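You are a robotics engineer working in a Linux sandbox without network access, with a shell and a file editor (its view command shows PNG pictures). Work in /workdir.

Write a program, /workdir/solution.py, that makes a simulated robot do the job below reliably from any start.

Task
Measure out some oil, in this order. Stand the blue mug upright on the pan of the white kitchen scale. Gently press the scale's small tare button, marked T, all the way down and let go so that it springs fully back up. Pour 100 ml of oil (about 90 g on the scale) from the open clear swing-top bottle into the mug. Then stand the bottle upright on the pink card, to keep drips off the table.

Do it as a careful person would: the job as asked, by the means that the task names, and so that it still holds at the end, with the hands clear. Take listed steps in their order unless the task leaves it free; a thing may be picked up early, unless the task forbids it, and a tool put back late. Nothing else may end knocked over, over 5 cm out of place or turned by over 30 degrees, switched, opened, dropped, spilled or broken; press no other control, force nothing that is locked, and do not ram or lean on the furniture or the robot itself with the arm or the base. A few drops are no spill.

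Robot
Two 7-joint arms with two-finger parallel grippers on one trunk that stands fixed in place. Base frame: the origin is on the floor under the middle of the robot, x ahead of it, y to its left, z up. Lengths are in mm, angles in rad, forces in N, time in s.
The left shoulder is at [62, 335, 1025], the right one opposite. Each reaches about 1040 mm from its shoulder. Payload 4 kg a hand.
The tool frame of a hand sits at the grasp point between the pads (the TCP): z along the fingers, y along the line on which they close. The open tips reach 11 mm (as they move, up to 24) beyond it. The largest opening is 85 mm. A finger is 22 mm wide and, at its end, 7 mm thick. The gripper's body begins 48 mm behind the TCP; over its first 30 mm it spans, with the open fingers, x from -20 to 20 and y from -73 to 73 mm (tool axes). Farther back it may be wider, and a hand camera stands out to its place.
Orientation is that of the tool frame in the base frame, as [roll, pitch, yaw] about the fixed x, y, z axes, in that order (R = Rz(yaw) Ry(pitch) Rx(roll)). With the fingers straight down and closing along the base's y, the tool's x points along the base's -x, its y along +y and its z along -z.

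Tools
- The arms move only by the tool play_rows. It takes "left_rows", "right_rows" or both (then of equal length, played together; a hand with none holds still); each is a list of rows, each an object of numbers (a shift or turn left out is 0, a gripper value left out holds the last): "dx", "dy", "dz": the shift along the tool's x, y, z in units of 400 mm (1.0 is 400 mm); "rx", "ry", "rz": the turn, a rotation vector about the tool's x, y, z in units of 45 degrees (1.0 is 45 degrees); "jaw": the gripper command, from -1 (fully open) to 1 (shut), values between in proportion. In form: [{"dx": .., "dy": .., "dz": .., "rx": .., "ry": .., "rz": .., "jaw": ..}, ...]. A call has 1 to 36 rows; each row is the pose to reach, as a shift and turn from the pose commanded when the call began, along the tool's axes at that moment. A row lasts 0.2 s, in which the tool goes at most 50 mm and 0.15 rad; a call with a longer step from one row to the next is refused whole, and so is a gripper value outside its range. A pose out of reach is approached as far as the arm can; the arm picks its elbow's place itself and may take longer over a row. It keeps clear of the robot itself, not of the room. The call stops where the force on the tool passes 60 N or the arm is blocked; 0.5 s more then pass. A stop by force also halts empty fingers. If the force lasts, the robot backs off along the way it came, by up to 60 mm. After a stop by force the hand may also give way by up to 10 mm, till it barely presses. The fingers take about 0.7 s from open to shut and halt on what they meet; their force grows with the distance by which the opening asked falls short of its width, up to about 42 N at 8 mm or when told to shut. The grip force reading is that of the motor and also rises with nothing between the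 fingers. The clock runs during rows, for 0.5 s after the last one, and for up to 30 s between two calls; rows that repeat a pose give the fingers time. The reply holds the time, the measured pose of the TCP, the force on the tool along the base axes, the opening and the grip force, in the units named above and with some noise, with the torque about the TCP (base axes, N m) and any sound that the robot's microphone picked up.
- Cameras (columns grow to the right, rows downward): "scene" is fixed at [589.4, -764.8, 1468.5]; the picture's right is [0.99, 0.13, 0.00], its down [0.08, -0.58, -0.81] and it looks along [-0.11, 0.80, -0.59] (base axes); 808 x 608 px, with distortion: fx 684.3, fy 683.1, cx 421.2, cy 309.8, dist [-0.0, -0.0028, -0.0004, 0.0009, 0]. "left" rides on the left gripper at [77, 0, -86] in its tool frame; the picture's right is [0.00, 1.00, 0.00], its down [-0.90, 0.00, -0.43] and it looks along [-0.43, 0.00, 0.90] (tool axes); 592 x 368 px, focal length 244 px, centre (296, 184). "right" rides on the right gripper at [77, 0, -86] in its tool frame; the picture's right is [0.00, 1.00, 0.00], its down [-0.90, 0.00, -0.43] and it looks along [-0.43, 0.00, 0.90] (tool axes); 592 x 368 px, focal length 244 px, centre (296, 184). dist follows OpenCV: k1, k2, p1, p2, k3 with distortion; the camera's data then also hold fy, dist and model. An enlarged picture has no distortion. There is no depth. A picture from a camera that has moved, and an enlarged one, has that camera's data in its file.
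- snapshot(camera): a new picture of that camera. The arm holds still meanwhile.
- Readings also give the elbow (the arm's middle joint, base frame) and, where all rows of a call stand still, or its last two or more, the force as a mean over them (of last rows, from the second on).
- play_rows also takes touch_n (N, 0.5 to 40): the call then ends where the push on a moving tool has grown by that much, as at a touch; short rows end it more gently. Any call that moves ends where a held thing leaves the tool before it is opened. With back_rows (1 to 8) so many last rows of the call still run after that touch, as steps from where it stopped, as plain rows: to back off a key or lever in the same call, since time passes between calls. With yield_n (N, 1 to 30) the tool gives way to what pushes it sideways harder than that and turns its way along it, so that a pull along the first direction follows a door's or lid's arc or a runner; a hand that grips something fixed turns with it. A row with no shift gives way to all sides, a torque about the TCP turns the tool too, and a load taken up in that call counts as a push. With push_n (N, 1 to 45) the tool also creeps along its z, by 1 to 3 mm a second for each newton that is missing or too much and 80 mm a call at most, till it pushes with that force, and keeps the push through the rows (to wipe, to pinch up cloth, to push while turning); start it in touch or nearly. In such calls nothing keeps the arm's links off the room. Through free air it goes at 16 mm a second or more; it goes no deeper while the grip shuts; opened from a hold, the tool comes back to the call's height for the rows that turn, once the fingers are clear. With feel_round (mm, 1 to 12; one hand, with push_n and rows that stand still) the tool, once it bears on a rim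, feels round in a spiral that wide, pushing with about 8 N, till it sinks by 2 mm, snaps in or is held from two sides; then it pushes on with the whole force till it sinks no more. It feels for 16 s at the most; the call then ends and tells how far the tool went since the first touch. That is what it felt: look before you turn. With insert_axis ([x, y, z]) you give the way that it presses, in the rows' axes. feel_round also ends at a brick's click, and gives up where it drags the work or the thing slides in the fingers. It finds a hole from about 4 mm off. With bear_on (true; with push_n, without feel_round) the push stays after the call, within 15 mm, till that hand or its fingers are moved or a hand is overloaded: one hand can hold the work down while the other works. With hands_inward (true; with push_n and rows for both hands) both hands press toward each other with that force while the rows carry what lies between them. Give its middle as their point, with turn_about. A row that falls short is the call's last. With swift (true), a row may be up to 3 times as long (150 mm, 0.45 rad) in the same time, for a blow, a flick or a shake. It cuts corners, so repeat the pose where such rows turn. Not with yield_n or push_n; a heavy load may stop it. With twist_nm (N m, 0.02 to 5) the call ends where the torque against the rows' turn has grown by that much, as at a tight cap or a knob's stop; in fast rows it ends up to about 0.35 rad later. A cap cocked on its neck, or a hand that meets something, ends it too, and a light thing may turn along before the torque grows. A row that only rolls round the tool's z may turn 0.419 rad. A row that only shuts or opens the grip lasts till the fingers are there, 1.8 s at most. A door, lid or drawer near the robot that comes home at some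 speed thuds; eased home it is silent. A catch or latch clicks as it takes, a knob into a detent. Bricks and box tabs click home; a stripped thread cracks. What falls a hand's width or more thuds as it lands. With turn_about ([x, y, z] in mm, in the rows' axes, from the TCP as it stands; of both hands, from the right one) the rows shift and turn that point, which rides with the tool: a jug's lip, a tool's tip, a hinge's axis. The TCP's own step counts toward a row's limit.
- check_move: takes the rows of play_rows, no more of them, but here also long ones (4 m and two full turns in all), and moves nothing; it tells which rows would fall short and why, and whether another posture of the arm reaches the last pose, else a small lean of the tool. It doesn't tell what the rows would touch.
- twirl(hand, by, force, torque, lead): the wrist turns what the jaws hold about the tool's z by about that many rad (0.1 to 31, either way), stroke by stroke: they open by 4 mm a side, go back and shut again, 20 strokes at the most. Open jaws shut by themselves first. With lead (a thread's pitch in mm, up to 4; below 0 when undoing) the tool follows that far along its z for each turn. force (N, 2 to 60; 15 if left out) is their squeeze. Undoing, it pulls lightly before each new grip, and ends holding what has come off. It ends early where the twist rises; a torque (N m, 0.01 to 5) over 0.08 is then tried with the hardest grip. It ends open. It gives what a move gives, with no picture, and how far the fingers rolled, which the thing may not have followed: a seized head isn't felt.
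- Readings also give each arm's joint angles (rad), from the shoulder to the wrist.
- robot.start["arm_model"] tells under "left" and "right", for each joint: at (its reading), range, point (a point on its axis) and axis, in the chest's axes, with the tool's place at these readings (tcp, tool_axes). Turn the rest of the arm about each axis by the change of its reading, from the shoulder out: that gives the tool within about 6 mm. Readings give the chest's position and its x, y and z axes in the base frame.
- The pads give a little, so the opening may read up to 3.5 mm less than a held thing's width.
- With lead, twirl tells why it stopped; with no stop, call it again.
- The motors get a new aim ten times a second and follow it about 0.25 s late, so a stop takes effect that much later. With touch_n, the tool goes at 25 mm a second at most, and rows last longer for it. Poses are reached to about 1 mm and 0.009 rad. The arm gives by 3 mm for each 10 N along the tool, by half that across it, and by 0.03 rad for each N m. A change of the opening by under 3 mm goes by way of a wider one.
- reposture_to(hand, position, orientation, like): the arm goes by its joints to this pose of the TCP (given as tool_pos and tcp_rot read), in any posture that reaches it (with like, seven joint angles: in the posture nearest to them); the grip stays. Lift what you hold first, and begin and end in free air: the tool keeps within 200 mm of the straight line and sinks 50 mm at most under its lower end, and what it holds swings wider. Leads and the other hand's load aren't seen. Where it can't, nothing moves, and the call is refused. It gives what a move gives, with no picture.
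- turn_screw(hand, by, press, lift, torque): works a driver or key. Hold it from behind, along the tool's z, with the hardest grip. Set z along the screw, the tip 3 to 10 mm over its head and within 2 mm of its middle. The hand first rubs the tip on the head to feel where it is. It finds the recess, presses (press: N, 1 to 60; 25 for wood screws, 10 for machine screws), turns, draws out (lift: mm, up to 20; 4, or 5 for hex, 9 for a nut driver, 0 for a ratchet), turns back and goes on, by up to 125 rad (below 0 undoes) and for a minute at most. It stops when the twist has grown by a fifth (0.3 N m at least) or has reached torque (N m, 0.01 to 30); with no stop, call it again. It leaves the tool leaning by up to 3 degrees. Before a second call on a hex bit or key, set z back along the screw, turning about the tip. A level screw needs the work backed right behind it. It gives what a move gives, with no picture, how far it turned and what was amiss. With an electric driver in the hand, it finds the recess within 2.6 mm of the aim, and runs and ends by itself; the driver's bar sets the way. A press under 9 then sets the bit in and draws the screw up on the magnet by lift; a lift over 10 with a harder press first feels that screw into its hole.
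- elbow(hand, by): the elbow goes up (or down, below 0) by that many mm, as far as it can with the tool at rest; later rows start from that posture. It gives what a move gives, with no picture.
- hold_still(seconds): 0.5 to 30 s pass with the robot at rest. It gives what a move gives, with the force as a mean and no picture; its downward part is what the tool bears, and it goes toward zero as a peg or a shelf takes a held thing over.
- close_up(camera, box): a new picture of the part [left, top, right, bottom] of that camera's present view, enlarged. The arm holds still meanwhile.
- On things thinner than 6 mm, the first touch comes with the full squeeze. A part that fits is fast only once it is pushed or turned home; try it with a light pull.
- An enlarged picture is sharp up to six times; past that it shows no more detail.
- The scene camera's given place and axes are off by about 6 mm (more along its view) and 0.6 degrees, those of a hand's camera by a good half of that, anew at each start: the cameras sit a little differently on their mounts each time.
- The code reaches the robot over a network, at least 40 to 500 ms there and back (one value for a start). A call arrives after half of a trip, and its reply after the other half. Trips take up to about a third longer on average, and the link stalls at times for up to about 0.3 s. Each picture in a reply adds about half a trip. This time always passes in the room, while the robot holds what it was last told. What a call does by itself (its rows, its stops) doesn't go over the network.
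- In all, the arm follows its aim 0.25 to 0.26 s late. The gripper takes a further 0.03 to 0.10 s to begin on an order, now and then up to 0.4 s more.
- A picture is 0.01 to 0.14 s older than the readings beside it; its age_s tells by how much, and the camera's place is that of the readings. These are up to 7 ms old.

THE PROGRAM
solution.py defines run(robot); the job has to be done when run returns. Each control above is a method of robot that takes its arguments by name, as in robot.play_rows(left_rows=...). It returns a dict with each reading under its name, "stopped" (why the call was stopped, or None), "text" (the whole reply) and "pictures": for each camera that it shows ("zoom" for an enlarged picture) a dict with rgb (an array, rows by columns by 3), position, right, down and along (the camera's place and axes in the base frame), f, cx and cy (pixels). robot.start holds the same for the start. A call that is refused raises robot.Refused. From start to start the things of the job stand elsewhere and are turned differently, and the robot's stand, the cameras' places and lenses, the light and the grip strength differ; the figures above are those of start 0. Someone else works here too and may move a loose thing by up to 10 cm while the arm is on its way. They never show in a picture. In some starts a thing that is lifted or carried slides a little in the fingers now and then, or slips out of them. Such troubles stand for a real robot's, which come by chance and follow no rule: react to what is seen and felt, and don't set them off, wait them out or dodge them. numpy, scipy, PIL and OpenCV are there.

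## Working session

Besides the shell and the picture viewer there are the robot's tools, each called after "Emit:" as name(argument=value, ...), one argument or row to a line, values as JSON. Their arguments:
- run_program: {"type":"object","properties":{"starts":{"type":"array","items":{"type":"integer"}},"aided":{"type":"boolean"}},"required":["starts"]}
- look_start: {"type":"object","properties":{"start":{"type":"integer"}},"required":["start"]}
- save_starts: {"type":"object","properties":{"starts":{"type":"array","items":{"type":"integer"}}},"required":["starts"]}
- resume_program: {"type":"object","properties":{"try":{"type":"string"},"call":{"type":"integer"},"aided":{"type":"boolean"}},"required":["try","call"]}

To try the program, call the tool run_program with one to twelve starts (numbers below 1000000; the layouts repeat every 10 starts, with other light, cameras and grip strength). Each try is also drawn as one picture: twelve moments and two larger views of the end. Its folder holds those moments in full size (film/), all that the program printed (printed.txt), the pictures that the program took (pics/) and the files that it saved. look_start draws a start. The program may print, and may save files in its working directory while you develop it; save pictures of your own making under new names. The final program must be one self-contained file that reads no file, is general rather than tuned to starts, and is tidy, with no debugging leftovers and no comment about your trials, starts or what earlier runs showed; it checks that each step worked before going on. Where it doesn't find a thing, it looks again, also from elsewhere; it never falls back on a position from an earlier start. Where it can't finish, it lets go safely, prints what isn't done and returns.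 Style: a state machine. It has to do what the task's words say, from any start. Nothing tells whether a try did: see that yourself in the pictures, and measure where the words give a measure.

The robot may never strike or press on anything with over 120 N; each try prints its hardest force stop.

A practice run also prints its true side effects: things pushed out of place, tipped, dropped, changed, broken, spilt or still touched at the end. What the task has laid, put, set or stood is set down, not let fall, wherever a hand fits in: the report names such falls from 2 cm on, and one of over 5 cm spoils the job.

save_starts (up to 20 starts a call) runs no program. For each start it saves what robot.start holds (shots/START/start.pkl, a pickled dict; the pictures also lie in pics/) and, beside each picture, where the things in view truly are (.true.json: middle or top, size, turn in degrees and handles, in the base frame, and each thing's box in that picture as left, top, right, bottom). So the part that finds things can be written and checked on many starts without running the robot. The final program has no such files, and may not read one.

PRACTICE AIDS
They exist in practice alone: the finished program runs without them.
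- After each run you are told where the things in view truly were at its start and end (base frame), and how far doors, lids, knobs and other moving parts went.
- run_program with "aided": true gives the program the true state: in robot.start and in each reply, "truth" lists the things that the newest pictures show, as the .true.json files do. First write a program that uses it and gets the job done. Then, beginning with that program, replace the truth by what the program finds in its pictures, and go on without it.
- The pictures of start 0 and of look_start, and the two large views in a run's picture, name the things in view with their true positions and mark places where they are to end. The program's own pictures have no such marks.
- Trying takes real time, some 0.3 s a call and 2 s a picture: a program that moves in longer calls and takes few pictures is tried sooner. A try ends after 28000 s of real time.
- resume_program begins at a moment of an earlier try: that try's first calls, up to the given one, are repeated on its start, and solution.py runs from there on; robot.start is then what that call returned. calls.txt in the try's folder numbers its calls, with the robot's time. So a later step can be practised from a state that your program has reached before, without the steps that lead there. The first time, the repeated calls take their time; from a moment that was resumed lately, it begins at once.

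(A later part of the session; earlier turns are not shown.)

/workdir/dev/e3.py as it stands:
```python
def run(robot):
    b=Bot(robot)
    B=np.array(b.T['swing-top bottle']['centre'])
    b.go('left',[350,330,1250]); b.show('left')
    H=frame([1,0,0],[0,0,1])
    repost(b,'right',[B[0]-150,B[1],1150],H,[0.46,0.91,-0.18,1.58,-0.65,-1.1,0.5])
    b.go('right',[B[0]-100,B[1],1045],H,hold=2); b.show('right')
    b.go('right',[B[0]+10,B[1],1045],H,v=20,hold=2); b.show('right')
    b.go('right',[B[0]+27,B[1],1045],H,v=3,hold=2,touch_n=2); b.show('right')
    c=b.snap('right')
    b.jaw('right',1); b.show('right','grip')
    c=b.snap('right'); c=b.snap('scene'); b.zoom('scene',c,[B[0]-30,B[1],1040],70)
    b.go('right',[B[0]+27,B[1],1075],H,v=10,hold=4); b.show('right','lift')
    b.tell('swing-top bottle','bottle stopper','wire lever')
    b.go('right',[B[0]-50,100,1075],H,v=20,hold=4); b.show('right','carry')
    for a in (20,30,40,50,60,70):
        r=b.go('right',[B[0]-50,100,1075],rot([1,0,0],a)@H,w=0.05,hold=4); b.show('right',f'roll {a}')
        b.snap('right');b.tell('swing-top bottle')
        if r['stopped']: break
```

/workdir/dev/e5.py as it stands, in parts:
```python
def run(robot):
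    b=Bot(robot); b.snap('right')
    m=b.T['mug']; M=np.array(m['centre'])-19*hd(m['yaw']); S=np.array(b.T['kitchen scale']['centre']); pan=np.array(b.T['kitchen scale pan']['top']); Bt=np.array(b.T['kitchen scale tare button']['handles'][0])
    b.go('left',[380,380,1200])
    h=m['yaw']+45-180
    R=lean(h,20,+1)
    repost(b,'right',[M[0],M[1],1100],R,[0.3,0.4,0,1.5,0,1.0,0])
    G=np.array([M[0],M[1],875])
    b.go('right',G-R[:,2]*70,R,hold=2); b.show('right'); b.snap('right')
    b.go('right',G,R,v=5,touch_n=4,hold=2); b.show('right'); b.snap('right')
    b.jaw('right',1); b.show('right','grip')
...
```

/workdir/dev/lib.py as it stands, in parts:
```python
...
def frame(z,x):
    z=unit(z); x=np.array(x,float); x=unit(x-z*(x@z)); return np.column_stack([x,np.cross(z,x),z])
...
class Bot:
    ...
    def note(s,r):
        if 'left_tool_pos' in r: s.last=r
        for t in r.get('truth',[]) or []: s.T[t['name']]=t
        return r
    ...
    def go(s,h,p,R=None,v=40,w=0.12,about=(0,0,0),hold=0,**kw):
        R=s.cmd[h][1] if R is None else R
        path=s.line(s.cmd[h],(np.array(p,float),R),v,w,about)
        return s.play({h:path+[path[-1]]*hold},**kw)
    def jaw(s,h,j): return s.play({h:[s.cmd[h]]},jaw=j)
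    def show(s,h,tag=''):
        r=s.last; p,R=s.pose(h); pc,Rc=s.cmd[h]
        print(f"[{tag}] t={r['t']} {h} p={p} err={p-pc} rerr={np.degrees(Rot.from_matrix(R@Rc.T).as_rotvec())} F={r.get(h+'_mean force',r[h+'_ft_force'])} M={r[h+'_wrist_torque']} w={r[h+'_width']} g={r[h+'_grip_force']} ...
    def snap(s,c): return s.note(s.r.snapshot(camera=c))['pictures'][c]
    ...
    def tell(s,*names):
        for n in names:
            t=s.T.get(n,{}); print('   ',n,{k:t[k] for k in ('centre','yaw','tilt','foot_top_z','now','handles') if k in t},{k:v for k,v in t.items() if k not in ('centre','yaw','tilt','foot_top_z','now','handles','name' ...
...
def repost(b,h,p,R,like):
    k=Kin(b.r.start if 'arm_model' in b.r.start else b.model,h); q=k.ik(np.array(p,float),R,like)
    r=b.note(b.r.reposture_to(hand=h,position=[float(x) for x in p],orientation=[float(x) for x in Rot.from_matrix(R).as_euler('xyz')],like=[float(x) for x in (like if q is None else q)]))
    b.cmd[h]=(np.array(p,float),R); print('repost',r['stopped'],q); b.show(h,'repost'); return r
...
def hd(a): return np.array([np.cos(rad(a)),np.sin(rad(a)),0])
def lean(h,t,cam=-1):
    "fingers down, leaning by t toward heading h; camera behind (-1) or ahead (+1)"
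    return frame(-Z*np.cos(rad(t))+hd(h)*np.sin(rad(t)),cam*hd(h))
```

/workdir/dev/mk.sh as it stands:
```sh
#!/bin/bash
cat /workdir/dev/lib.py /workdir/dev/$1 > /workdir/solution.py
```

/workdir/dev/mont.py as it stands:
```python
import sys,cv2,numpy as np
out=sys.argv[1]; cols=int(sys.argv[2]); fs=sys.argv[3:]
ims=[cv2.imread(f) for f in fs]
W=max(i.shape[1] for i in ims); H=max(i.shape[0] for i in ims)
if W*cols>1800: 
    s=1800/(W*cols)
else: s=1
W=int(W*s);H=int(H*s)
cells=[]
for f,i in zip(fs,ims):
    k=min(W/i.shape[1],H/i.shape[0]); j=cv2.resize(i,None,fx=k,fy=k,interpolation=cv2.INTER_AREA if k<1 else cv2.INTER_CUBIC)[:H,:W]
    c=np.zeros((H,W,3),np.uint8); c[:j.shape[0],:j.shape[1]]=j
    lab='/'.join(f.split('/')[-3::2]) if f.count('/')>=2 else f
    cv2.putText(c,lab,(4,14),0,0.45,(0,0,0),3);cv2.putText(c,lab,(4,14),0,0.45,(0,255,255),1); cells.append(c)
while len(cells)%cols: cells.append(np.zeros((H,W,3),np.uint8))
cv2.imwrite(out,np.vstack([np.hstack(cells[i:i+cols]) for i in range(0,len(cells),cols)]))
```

```bash
cd /workdir; cat runs/007_start10/printed.txt | cut -c1-230 | head -34;  python3 dev/mont.py tmp/a.png 3 $(ls runs/007_start10/pics/*.png | grep -v 000_ | head -9)
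```

```text
repost None [ 0.37 -0.08  0.12  1.82  0.18  1.09 -0.52]
[repost] t=13.1 right p=[ 432.2 -284.1 1099.5] err=[-0.15 -0.17 -0.5 ] rerr=[-0.22 -0.12 -0.05] F=[0.5, 1.1, 0.6] M=[0.01, 0.0, -0.02] w=85.4 g=0.1 q=[0.45, -0.084, 0.183, 1.826, 0.199, 1.093, -0.539] el=[33.2, -346.8, 1444.1]
[] t=15.1 right p=[ 407.7 -281.4  940.2] err=[-1.23 -2.44 -0.58] rerr=[-0.22 -0.12 -0.05] F=[0.31, 0.08, -0.63] M=[-0.01, 0.0, 0.02] w=85.4 g=0.2 q=[0.429, 0.052, 0.155, 2.267, 0.312, 0.531, -0.731] el=[84.3, -326.6, 1445.5]
[] t=19.1 right p=[ 431.5 -283.1  875.8] err=[-0.85  0.83  0.8 ] rerr=[-0.21 -0.07 -0.05] F=[0.17, 0.14, 0.24] M=[0.01, 0.05, -0.01] w=85.4 g=0.1 q=[0.422, 0.258, 0.206, 2.321, 0.38, 0.269, -0.794] el=[159.8, -291.8, 1431.8]
[grip] t=20.9 right p=[ 432.6 -282.2  877.8] err=[0.25 1.73 2.8 ] rerr=[ 0.29 -0.35 -0.07] F=[0.44, 1.41, 2.55] M=[0.22, 0.05, -0.05] w=9.4 g=32.0 q=[0.405, 0.251, 0.19, 2.32, 0.367, 0.269, -0.778] el=[160.4, -294.9, 1431.3]
[lift] t=23.1 right p=[ 431.3 -284.6  911. ] err=[-1.05 -0.67  1.  ] rerr=[ 0.11  0.1  -0.06] F=[-0.02, -0.13, -2.93] M=[-0.08, 0.03, -0.01] w=7.6 g=32.9 q=[0.368, 0.166, 0.147, 2.262, 0.298, 0.414, -0.693] el=[130.0, -308.5, 1443
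[over] t=27.9 right p=[617.7 101.  909.9] err=[-0.3  1.  -0.1] rerr=[ 0.25  0.06 -0.1 ] F=[0.26, 0.24, -3.14] M=[-0.06, -0.13, 0.02] w=7.6 g=32.3 q=[0.412, 0.869, -0.426, 1.091, 0.269, 0.899, 0.183] el=[353.2, -206.2, 1298.4]
    mug {'centre': [574.0, 119.0, 878.0], 'yaw': -162.0, 'tilt': 5, 'foot_top_z': [825.0, 931.0], 'handles': [[522.0, 102.0, 883.0]]} {}
STOP stopped in row 9 (right hand): the force on the tool changed by as much as was asked; the commanded pose now lies on the row's line, as far along as the tool got
[down] t=30.4 right p=[618.5  99.8 898.2] err=[0. 0. 0.] rerr=[0. 0. 0.] F=[-0.3, -0.1, -1.6] M=[-0.06, -0.05, 0.03] w=7.6 g=33.4 q=[0.41, 0.881, -0.421, 1.105, 0.271, 0.876, 0.183] el=[358.3, -208.5, 1296.6]
    mug {'centre': [574.0, 117.0, 867.0], 'yaw': -162.0, 'tilt': 5, 'foot_top_z': [814.0, 920.0], 'handles': [[523.0, 101.0, 871.0]]} {}
[] t=32.2 right p=[618.6  99.9 898.3] err=[0.1 0.1 0.1] rerr=[-0.12 -0.18 -0.02] F=[-0.14, -0.07, -2.54] M=[-0.04, -0.12, -0.02] w=7.6 g=33.1 q=[0.412, 0.88, -0.419, 1.105, 0.274, 0.876, 0.183] el=[356.5, -205.5, 1293.6]
[open] t=33.8 right p=[618.5  99.8 898. ] err=[ 0.   0.  -0.2] rerr=[-0.16 -0.43 -0.1 ] F=[-0.21, 0.05, -0.44] M=[0.02, -0.02, -0.01] w=85.2 g=0.1 q=[0.414, 0.88, -0.417, 1.11, 0.276, 0.869, 0.182] el=[356.5, -205.5, 1293.6]
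    mug {'centre': [578.0, 120.0, 865.0], 'yaw': -164.0, 'tilt': 0, 'foot_top_z': [818.0, 913.0], 'handles': [[526.0, 106.0, 873.0]]} {}
[] t=38.8 right p=[ 449.  -297.9 1150. ] err=[-1.   2.1  0. ] rerr=[-0.19 -0.03  0.3 ] F=[-1.0, -0.7, -0.1] M=[-0.02, 0.02, -0.02] w=85.2 g=0.1 q=[-0.166, -0.066, -0.19, 1.648, -0.066, 1.213, 0.166] el=[30.0, -329.6, 1444.1]
repost None [ 0.6   0.56  0.07  1.09 -0.04  1.5  -0.01]
[repost] t=48.4 left p=[ 513.6   45.2 1050. ] err=[-0.4  0.2  0. ] rerr=[-0.17 -0.1  -0.14] F=[-0.6, 0.5, -0.6] M=[-0.04, -0.02, 0.01] w=85.1 g=0.0 q=[0.574, 0.552, 0.033, 1.093, -0.019, 1.492, -0.021] el=[249.1, 215.6, 1380.7]
[] t=52.8 left p=[512.9  44.6 853.4] err=[-1.1 -0.4 -0.1] rerr=[-0.17 -0.1  -0.14] F=[0.16, 0.0, -0.2] M=[-0.03, -0.01, -0.02] w=0.1 g=26.4 q=[0.583, 0.716, 0.044, 1.463, -0.037, 0.962, -0.005] el=[294.2, 180.8, 1339.8]
    kitchen scale tare button {'centre': [514.0, 45.0, 819.0], 'now': -0.0, 'handles': [[514.0, 45.0, 821.0]]} {}
STOP stopped in row 11 (left hand): the force on the tool changed by as much as was asked; the commanded pose now lies on the row's line, as far along as the tool got
[touch] t=56.0 left p=[513.9  44.8 844.1] err=[0. 0. 0.] rerr=[0. 0. 0.] F=[-0.4, 0.4, 0.6] M=[0.0, -0.01, -0.01] w=0.1 g=23.2 q=[0.581, 0.73, 0.042, 1.47, -0.038, 0.941, -0.003] el=[295.7, 181.2, 1338.3]
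    kitchen scale tare button {'centre': [514.0, 45.0, 819.0], 'now': 0.2, 'handles': [[514.0, 45.0, 820.0]]} {}
[push 1] t=57.2 left p=[513.9  44.8 843.6] err=[0.  0.  0.2] rerr=[0. 0. 0.] F=[-0.03, 0.06, 1.05] M=[0.02, -0.01, 0.02] w=0.1 g=23.4 q=[0.581, 0.73, 0.042, 1.47, -0.038, 0.939, -0.003] el=[300.1, 178.8, 1339.7]
    kitchen scale tare button {'centre': [514.0, 45.0, 818.0], 'now': 0.7, 'handles': [[514.0, 45.0, 820.0]]} {}
[push 2] t=58.5 left p=[513.7  44.8 843.1] err=[-0.2  0.   0.4] rerr=[0. 0. 0.] F=[-0.02, 0.03, 1.64] M=[0.04, 0.02, 0.01] w=0.1 g=22.6 q=[0.581, 0.731, 0.042, 1.471, -0.038, 0.937, -0.003] el=[300.1, 178.8, 1339.7]
    kitchen scale tare button {'centre': [514.0, 45.0, 818.0], 'now': 1.2, 'handles': [[514.0, 45.0, 819.0]]} {}
[push 3] t=59.7 left p=[513.7  44.8 842.6] err=[-0.2  0.   0.6] rerr=[0. 0. 0.] F=[-0.05, 0.17, 1.95] M=[0.0, 0.01, 0.0] w=0.1 g=23.5 q=[0.581, 0.731, 0.042, 1.471, -0.038, 0.937, -0.003] el=[300.1, 178.8, 1339.7]
    kitchen scale tare button {'centre': [514.0, 45.0, 817.0], 'now': 1.7, 'handles': [[514.0, 45.0, 819.0]]} {}
[push 4] t=60.9 left p=[513.8  44.7 842.5] err=[-0.1 -0.1  1.2] rerr=[0. 0. 0.] F=[0.1, 0.15, 2.26] M=[0.04, -0.01, 0.02] w=0.1 g=22.6 q=[0.581, 0.731, 0.042, 1.471, -0.038, 0.935, -0.003] el=[300.1, 178.8, 1339.7]
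    kitchen scale tare button {'centre': [514.0, 45.0, 817.0], 'now': 2.0, 'handles': [[514.0, 45.0, 819.0]]} {}
[push 5] t=62.1 left p=[513.9  44.7 842.4] err=[ 0.  -0.1  1.8] rerr=[0.03 0.05 0.  ] F=[-2.03, 1.29, 4.78] M=[0.04, 0.03, -0.01] w=0.1 g=23.5 q=[0.581, 0.733, 0.042, 1.468, -0.038, 0.939, -0.003] el=[298.9, 180.2, 1338.3]
    kitchen scale tare button {'centre': [514.0, 45.0, 817.0], 'now': 2.0, 'handles': [[514.0, 45.0, 818.0]]} {}
[push 6] t=63.4 left p=[513.9  44.6 842.4] err=[ 0.  -0.2  2.5] rerr=[0.03 0.05 0.  ] F=[-2.67, 1.77, 6.27] M=[0.03, 0.07, -0.05] w=0.1 g=23.4 q=[0.581, 0.733, 0.042, 1.468, -0.038, 0.939, -0.003] el=[298.9, 180.2, 1338.3]
    kitchen scale tare button {'centre': [514.0, 45.0, 817.0], 'now': 2.0, 'handles': [[514.0, 45.0, 818.0]]} {}
```

View /workdir/tmp/a.png

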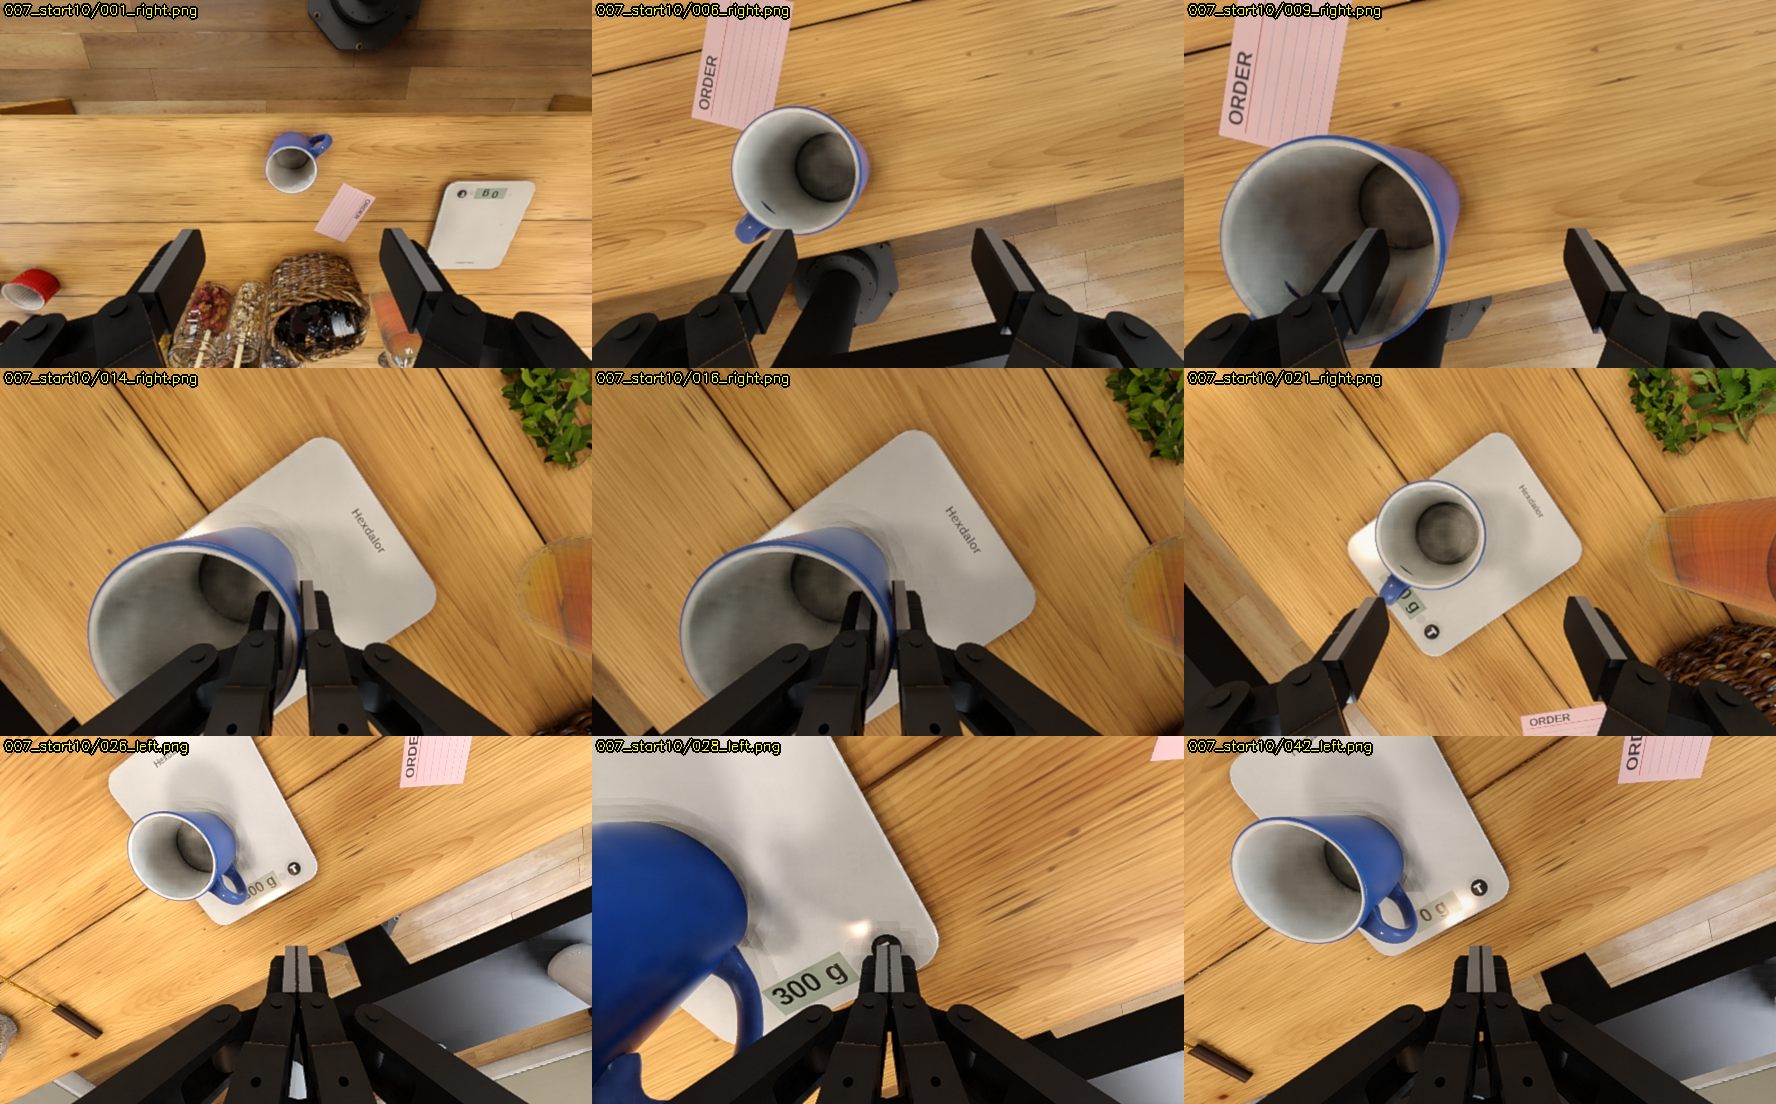

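```bash
cd /workdir/dev; cat > e6.py <<'E'
def axis(m): return np.array(m['centre'])-19*hd(m['yaw'])
def run(robot):
    b=Bot(robot); b.snap('right')
    m=b.T['mug']; M=axis(m); S=np.array(b.T['kitchen scale']['centre']); pan=np.array(b.T['kitchen scale pan']['top']); Bt=np.array(b.T['kitchen scale tare button']['handles'][0])
    b.go('left',[380,380,1200])
    h=m['yaw']+45
    R=lean(h,20,-1)
    repost(b,'right',[M[0],M[1],1100],R,[0.3,0.4,0,1.5,0,1.0,0])
    b.snap('right'); m=b.T['mug']; M=axis(m); b.tell('mug')
    G=np.array([M[0],M[1],875])
    b.go('right',G-R[:,2]*70,R,hold=2); b.show('right'); b.snap('right'); m=b.T['mug']; M=axis(m); b.tell('mug')
    G=np.array([M[0],M[1],875]); b.go('right',G-R[:,2]*60,R,hold=2)
    b.go('right',G,R,v=5,touch_n=4,hold=2); b.show('right'); b.snap('right')
    b.jaw('right',1); b.show('right','grip')
    b.go('right',G+[0,0,35],v=10,hold=3); b.show('right','lift')
    R2=lean(40,20,-1)
    b.go('right',[pan[0],pan[1],875+35],R2,v=25,hold=3); b.show('right','over'); b.snap('right'); b.tell('mug')
    b.go('right',[pan[0],pan[1],875+12],R2,v=2,touch_n=2); b.show('right','down')
    b.jaw('right',-1); b.show('right','open')
    p=b.cmd['right'][0]
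    b.go('right',p-R2[:,2]*90,v=15); b.snap('right'); b.tell('mug')
    b.go('right',[450,-300,1150]); b.show('right')
    Rl=lean(-30,0,1)
    repost(b,'left',[Bt[0],Bt[1],1050],Rl,[0.5,0.5,0,1.5,0,1.1,0.3])
    b.jaw('left',1)
    b.go('left',Bt+[0,0,24.5+8],v=30,hold=3)
    b.go('left',Bt+[0,0,24.5-6],v=1,touch_n=4); b.show('left','touch'); b.tell('kitchen scale tare button')
    b.go('left',Bt+[0,0,250],v=20); c=b.snap('left')
    b.go('left',[450,400,1150],jaw=-1)
    B=np.array(b.T['swing-top bottle']['centre'])
    H=frame(hd(15),Z)
    repost(b,'right',[B[0]-180,B[1]-50,1150],H,[0.46,0.91,-0.18,1.58,-0.65,-1.1,0.5])
    b.snap('right'); B=np.array(b.T['swing-top bottle']['centre']); b.tell('swing-top bottle')
    G=np.array([B[0],B[1],1042])
    b.go('right',G-100*hd(15),H,hold=2); b.snap('right'); B=np.array(b.T['swing-top bottle']['centre']); b.tell('swing-top bottle')
    G=np.array([B[0],B[1],1042])
    b.go('right',G,H,v=20,hold=2); b.show('right')
    b.jaw('right',1); b.show('right','grip')
    b.go('right',G+[0,0,40],H,v=10,hold=4); b.show('right','lift')
    St=S+[180,-20,0]; G=np.array([St[0],St[1],1042])
    b.go('right',G+[0,0,40],H,v=15,hold=2)
    b.go('right',G+[0,0,-6],H,v=3,touch_n=8); b.show('right','down')
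    b.note(robot.hold_still(seconds=1)); b.show('right')
    b.jaw('right',-1); b.show('right','open')
    b.go('right',G-120*hd(15),H,v=20); b.snap('right'); b.tell('swing-top bottle')
    b.go('right',[450,-250,1060],frame(hd(30),Z)); b.show('right')
    B=np.array(b.T['swing-top bottle']['centre']); G=np.array([B[0],B[1],1040])
    Hl=frame(hd(-60),Z)
    repost(b,'left',G-150*hd(-60)+[0,0,60],Hl,[-0.9,1.2,-1.2,1.5,-0.8,0.5,2.1])
    b.go('left',G-100*hd(-60),Hl,hold=2); b.snap('left'); b.show('left'); B=np.array(b.T['swing-top bottle']['centre']); G=np.array([B[0],B[1],1040])
    b.go('left',G,Hl,v=20,hold=2); b.show('left')
    b.jaw('left',1); b.show('left','grip')
    b.go('left',G+[0,0,45],Hl,v=10,hold=4); b.show('left','lift')
    b.snap('scene'); b.snap('left'); b.tell('swing-top bottle','mug','bottle stopper')
E
./mk.sh e6.py
```

```text
(no output)
```

Emit:
run_program(
  starts=[10],
  aided=true,
)

```text
start 10: the program ran to its end; ended at 110 s after 47 calls; force stops 0; side effects: oil flask is still touched; picture: runs/008_start10/film.png
truly, at the start (base frame, mm): mug middle [422.0, -268.0, 847.0], turned 123.0 degrees; kitchen scale pan top [618.0, 100.0, 818.0], turned -90.0 degrees; kitchen scale tare button middle [514.0, 45.0, 819.0], slid to -0.0 (shut 0.0, open 2.0); swing-top bottle middle [809.0, -47.0, 930.0], turned 7.0 degrees; order card middle [572.0, -176.0, 800.0], turned -26.0 degrees; kitchen scale middle [600.0, 100.0, 809.0], turned -90.0 degrees; bottle stopper middle [782.0, -21.0, 996.0], turned to 115.0 degrees (shut 0.0, open 115.0); wire lever middle [824.0, -62.0, 1017.0], turned to 0.1 degrees (shut 34.0, open 0.0); bottle cap middle [707.0, -245.0, 913.0], turned 3.0 degrees; dropper cap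 middle [705.0, -203.0, 875.0], turned -117.0 degrees; dropper cap middle [733.0, -178.0, 875.0], turned -134.0 degrees
truly, at the end (base frame, mm): mug middle [636.0, 99.0, 865.0], turned -5.0 degrees; swing-top bottle middle [782.0, 78.0, 974.0], turned 8.0 degrees; order card middle [572.0, -176.0, 800.0], turned -26.0 degrees; wire lever middle [797.0, 63.0, 1061.0], turned to 0.4 degrees (shut 34.0, open 0.0); bottle stopper middle [755.0, 105.0, 1040.0], turned to 115.0 degrees (shut 0.0, open 115.0); candle middle [994.0, 61.0, 1068.0], turned -90.0 degrees; dropper cap middle [705.0, -203.0, 875.0], turned -117.0 degrees; candle middle [973.0, -69.0, 1067.0], turned -90.0 degrees; dropper cap middle [733.0, -178.0, 875.0], turned -134.0 degrees; bottle cap middle [707.0, -245.0, 913.0], turned 3.0 degrees; dropper cap middle [745.0, -220.0, 875.0], turned 73.0 degrees; oil bottle middle [782.0, -203.0, 904.0], turned -161.0 degrees; oil bottle middle [707.0, -245.0, 863.0], turned 3.0 degrees; oregano sprig middle [867.0, 103.0, 810.0], turned 90.0 degrees; bottle cap middle [747.0, -259.0, 894.0], turned 108.0 degrees; bottle cap middle [753.0, -301.0, 913.0], turned 162.0 degrees
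truly, parts that move: kitchen scale tare button slides from 0 (shut) to 2 (open) mm: -0 at the start, -0 to 1.4 on the way, -0 at the end; bottle stopper turns from 0 (shut) to 115 (open) degrees: 115 at the start, 115 to 115 on the way, 115 at the end; wire lever turns from 34 (shut) to 0 (open) degrees: 0.1 at the start, 0.1 to 0.4 on the way, 0.4 at the end
  0.   6.2] rerr=[0.08 0.38 0.05] F=[-0.8, 0.7, -9.2] M=[0.02, 0.12, -0.01] w=34.0 g=32.4 q=[0.557, 0.92, -0.182, 1.527, -0.489, -0.984, 0.438] el=[345.3, -156.7, 1284.4]
[] t=88.4 right p=[ 779.7   79.6 1042.2] err=[-0.3 -0.4  6.2] rerr=[0.14 0.24 0.05] F=[0.56, 0.57, -8.74] M=[0.03, 0.04, -0.04] w=34.0 g=32.9 q=[0.557, 0.922, -0.182, 1.529, -0.489, -0.986, 0.436] el=[345.3, -156.7, 1284.4]
[open] t=90.7 right p=[ 779.8   79.6 1035.1] err=[-0.2 -0.4 -0.9] rerr=[-0.16 -0.15 -0.19] F=[0.03, 0.14, -0.64] M=[0.03, -0.02, -0.02] w=85.1 g=0.0 q=[0.56, 0.937, -0.176, 1.527, -0.483, -1.005, 0.433] el=[348.8, -155.5, 1277.4]
    swing-top bottle {'centre': [781.0, 80.0, 930.0], 'yaw': 7.0, 'tilt': 0, 'foot_top_z': [800.0, 1060.0]} {}
[] t=94.9 right p=[ 558.  -102.  1050.5] err=[108.  148.   -9.5] rerr=[-0.01  0.01 -7.39] F=[-1.1, 0.3, -0.5] M=[0.01, 0.02, 0.01] w=85.1 g=0.1 q=[0.201, 0.674, -0.365, 2.531, -0.094, -1.623, 0.22] el=[314.6, -285.2, 1355.9]
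repost None [-0.9   1.22 -1.29  1.57 -0.84  0.54  2.11]
[repost] t=100.8 left p=[ 706.3  209.3 1099.6] err=[ 0.3 -0.6 -0.4] rerr=[-0.09 -0.05 -0.02] F=[0.4, -0.3, -0.2] M=[0.02, 0.02, 0.02] w=85.4 g=0.0 q=[-0.897, 1.206, -1.271, 1.573, -0.869, 0.553, 2.129] el=[293.8, 644.9, 1179.7]
[] t=103.0 left p=[ 730.9  167.3 1039.4] err=[-0.1  0.7 -0.6] rerr=[-0.08 -0.06  0.03] F=[0.21, -0.26, -0.19] M=[-0.02, 0.03, -0.03] w=85.4 g=0.0 q=[-0.791, 1.36, -1.278, 1.538, -0.859, 0.456, 2.251] el=[340.9, 628.3, 1120.9]
[] t=105.2 left p=[ 780.4   81.1 1040.7] err=[-0.6  1.1  0.7] rerr=[-0.08 -0.06  0.03] F=[0.08, -0.4, -0.14] M=[0.01, -0.01, 0.02] w=85.4 g=0.3 q=[-0.571, 1.398, -1.304, 1.375, -0.869, 0.365, 2.246] el=[402.8, 561.6, 1104.0]
[grip] t=106.6 left p=[ 780.3   81.2 1040.5] err=[-0.7  1.2  0.5] rerr=[-0.09 -0.04  0.03] F=[-0.01, 0.04, 0.1] M=[0.09, -0.05, 0.21] w=34.5 g=32.2 q=[-0.571, 1.398, -1.304, 1.377, -0.869, 0.365, 2.246] el=[403.8, 563.1, 1101.2]
[lift] t=109.8 left p=[ 781.5   79.  1084.6] err=[ 0.5 -1.  -0.4] rerr=[0.07 0.07 0.03] F=[0.13, -0.17, -12.58] M=[0.02, 0.0, 0.0] w=34.5 g=33.3 q=[-0.562, 1.3, -1.292, 1.36, -0.878, 0.379, 2.152] el=[397.3, 554.4, 1142.8]
    swing-top bottle {'centre': [782.0, 78.0, 974.0], 'yaw': 8.0, 'tilt': 0, 'foot_top_z': [844.0, 1104.0]} {}
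    mug {'centre': [636.0, 99.0, 865.0], 'yaw': -5.0, 'tilt': 0, 'foot_top_z': [818.0, 913.0], 'handles': [[690.0, 95.0, 873.0]]} {}
    bottle stopper {'centre': [755.0, 105.0, 1040.0], 'now': 115.0, 'handles': [[753.0, 107.0, 1038.0]]} {}
```

```bash
cd /workdir; cat runs/008_start10/printed.txt | cut -c1-230 | head -28; tail -4 runs/008_start10/calls.txt; python3 dev/mont.py tmp/a.png 3 $(ls runs/008_start10/pics/*.png | grep -v 000_ | tail -12)
```

```text
repost None [ 0.13  0.4   0.14  1.25 -0.13  1.84 -0.22]
[repost] t=12.7 right p=[ 432.2 -284.2 1100. ] err=[-0.15 -0.27  0.  ] rerr=[ 0.06 -0.13  0.17] F=[0.5, 1.1, 0.6] M=[0.01, 0.0, -0.02] w=85.4 g=0.1 q=[0.133, 0.394, 0.136, 1.248, -0.127, 1.841, -0.218] el=[223.2, -310.8, 1413.1]
    mug {'centre': [422.0, -268.0, 847.0], 'yaw': 123.0, 'tilt': 0, 'foot_top_z': [800.0, 895.0], 'handles': [[393.0, -223.0, 855.0]]} {}
[] t=14.9 right p=[ 455.2 -291.6  940.1] err=[-0.57 -2.69 -0.68] rerr=[ 0.06 -0.13  0.17] F=[-0.21, 0.18, -0.92] M=[0.01, -0.01, -0.02] w=85.4 g=0.1 q=[0.11, 0.557, 0.126, 1.517, -0.136, 1.415, -0.154] el=[281.0, -311.8, 1380.4]
    mug {'centre': [422.0, -268.0, 847.0], 'yaw': 123.0, 'tilt': 0, 'foot_top_z': [800.0, 895.0], 'handles': [[393.0, -223.0, 855.0]]} {}
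[] t=19.9 right p=[ 432.2 -283.6  874.4] err=[-0.15  0.33 -0.6 ] rerr=[ 0.06 -0.13  0.17] F=[0.01, 0.14, 0.12] M=[-0.02, 0.0, -0.04] w=85.4 g=0.1 q=[0.122, 0.602, 0.112, 1.686, -0.15, 1.203, -0.147] el=[300.1, -304.0, 1369.9]
[grip] t=21.6 right p=[ 432.2 -283.7  874.7] err=[-0.15  0.23 -0.3 ] rerr=[ 0.06 -0.13  0.17] F=[0.43, 0.62, 0.2] M=[-0.03, 0.07, 0.0] w=78.8 g=32.8 q=[0.122, 0.6, 0.112, 1.686, -0.15, 1.203, -0.147] el=[295.2, -307.2, 1373.6]
[lift] t=23.6 right p=[ 432.1 -284.3  910. ] err=[-0.25 -0.37  0.  ] rerr=[ 0.06 -0.13  0.17] F=[-0.13, -0.01, -2.63] M=[-0.06, -0.04, -0.01] w=78.8 g=32.7 q=[0.124, 0.548, 0.115, 1.646, -0.141, 1.293, -0.159] el=[277.0, -307.2, 1
[over] t=28.7 right p=[618.5  98.4 909.8] err=[ 0.5 -1.6 -0.2] rerr=[0.34 0.14 0.04] F=[0.36, 0.43, -2.66] M=[-0.01, 0.03, 0.01] w=78.8 g=32.5 q=[0.934, 0.862, 0.635, 1.15, -0.649, 0.951, -2.705] el=[256.7, -74.7, 1296.6]
    mug {'centre': [637.0, 98.0, 883.0], 'yaw': -5.0, 'tilt': 0, 'foot_top_z': [835.0, 931.0], 'handles': [[690.0, 93.0, 890.0]]} {}
STOP stopped in row 11 (right hand): the force on the tool changed by as much as was asked; the commanded pose now lies on the row's line, as far along as the tool got
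[down] t=31.7 right p=[618.4  99.7 893.2] err=[0. 0. 0.] rerr=[0. 0. 0.] F=[0.9, 0.5, -1.6] M=[-0.01, 0.02, -0.01] w=78.8 g=32.9 q=[0.934, 0.881, 0.623, 1.169, -0.66, 0.916, -2.693] el=[261.0, -71.9, 1289.1]
[open] t=32.7 right p=[618.5  99.7 893.5] err=[0.1 0.  0.3] rerr=[0. 0. 0.] F=[0.09, -0.09, -0.8] M=[0.02, 0.03, -0.01] w=85.3 g=0.2 q=[0.934, 0.881, 0.623, 1.169, -0.66, 0.916, -2.693] el=[261.0, -71.9, 1289.1]
    mug {'centre': [636.0, 99.0, 865.0], 'yaw': -5.0, 'tilt': 0, 'foot_top_z': [818.0, 913.0], 'handles': [[690.0, 95.0, 873.0]]} {}
[] t=37.9 right p=[ 447.4 -297.5 1150.5] err=[-2.6  2.5  0.5] rerr=[-0.24 -0.05 -0.02] F=[0.1, -0.7, 0.5] M=[-0.02, 0.01, -0.03] w=85.3 g=0.1 q=[0.787, -0.054, 0.867, 1.618, -0.209, 1.314, -2.332] el=[52.6, -347.1, 1442.0]
repost None [ 0.6   0.56  0.07  1.09 -0.04  1.5  -0.01]
[repost] t=47.5 left p=[ 513.9   45.1 1050.1] err=[-0.1  0.1  0.1] rerr=[-0.06 -0.17 -0.08] F=[-0.3, 0.3, -0.4] M=[0.02, 0.0, 0.02] w=85.1 g=0.0 q=[0.588, 0.553, 0.058, 1.091, -0.03, 1.496, -0.012] el=[248.1, 213.6, 1385.1]
STOP stopped in row 14 (left hand): the force on the tool changed by as much as was asked; the commanded pose now lies on the row's line, as far along as the tool got
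[touch] t=55.3 left p=[514.1  45.2 842.8] err=[0. 0. 0.] rerr=[0. 0. 0.] F=[-0.2, -0.6, 1.6] M=[0.03, -0.01, -0.03] w=0.1 g=22.9 q=[0.578, 0.731, 0.035, 1.47, -0.03, 0.937, -0.009] el=[295.5, 182.8, 1338.9]
    kitchen scale tare button {'centre': [514.0, 45.0, 818.0], 'now': 1.4, 'handles': [[514.0, 45.0, 819.0]]} {}
repost None [ 0.31  0.37 -0.25  2.23 -0.32 -1.07  0.25]
[repost] t=70.1 right p=[ 628.9  -96.9 1149.6] err=[-0.1  0.1 -0.4] rerr=[0.03 0.1  0.1 ] F=[-0.7, 0.1, -0.4] M=[0.0, 0.01, 0.01] w=85.3 g=0.0 q=[0.314, 0.374, -0.248, 2.232, -0.321, -1.073, 0.25] el=[208.8, -288.1, 1416.0]
    swing-top bottle {'centre': [809.0, -47.0, 930.0], 'yaw': 7.0, 'tilt': 0, 'foot_top_z': [800.0, 1060.0]} {}
    swing-top bottle {'centre': [809.0, -47.0, 930.0], 'yaw': 7.0, 'tilt': 0, 'foot_top_z': [800.0, 1060.0]} {}
[] t=74.3 right p=[ 809.1  -46.  1041.7] err=[ 0.1  1.  -0.3] rerr=[0.08 0.07 0.1 ] F=[0.54, 0.49, -0.25] M=[0.0, -0.05, -0.01] w=85.3 g=0.0 q=[0.305, 0.867, -0.187, 1.684, -0.194, -1.004, 0.248] el=[366.7, -238.2, 1296.8]
[grip] t=76.2 right p=[ 809.   -46.4 1042.1] err=[0.  0.6 0.1] rerr=[-0.01  0.01  0.05] F=[-0.02, -1.48, 0.3] M=[-0.07, -0.04, -0.02] w=34.0 g=32.7 q=[0.305, 0.866, -0.187, 1.684, -0.195, -1.005, 0.25] el=[366.7, -238.2, 1296.8]
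[lift] t=79.3 right p=[ 809.1  -46.2 1080.8] err=[ 0.1  0.8 -1.2] rerr=[ 0.06  0.39 -0.13] F=[-0.01, 0.33, -12.45] M=[0.01, -0.04, -0.01] w=34.0 g=32.9 q=[0.305, 0.787, -0.187, 1.674, -0.223, -0.913, 0.269] el=[347.4, -241.4, 1321
[down] t=86.8 right p=[ 779.9   80.  1042.2] err=[-0.1  0.   6.2] rerr=[0.08 0.38 0.05] F=[-0.8, 0.7, -9.2] M=[0.02, 0.12, -0.01] w=34.0 g=32.4 q=[0.557, 0.92, -0.182, 1.527, -0.489, -0.984, 0.438] el=[345.3, -156.7, 1284.4]
44 106.6 s play_rows
45 109.8 s play_rows
46 109.9 s snapshot
47 110.0 s snapshot
```

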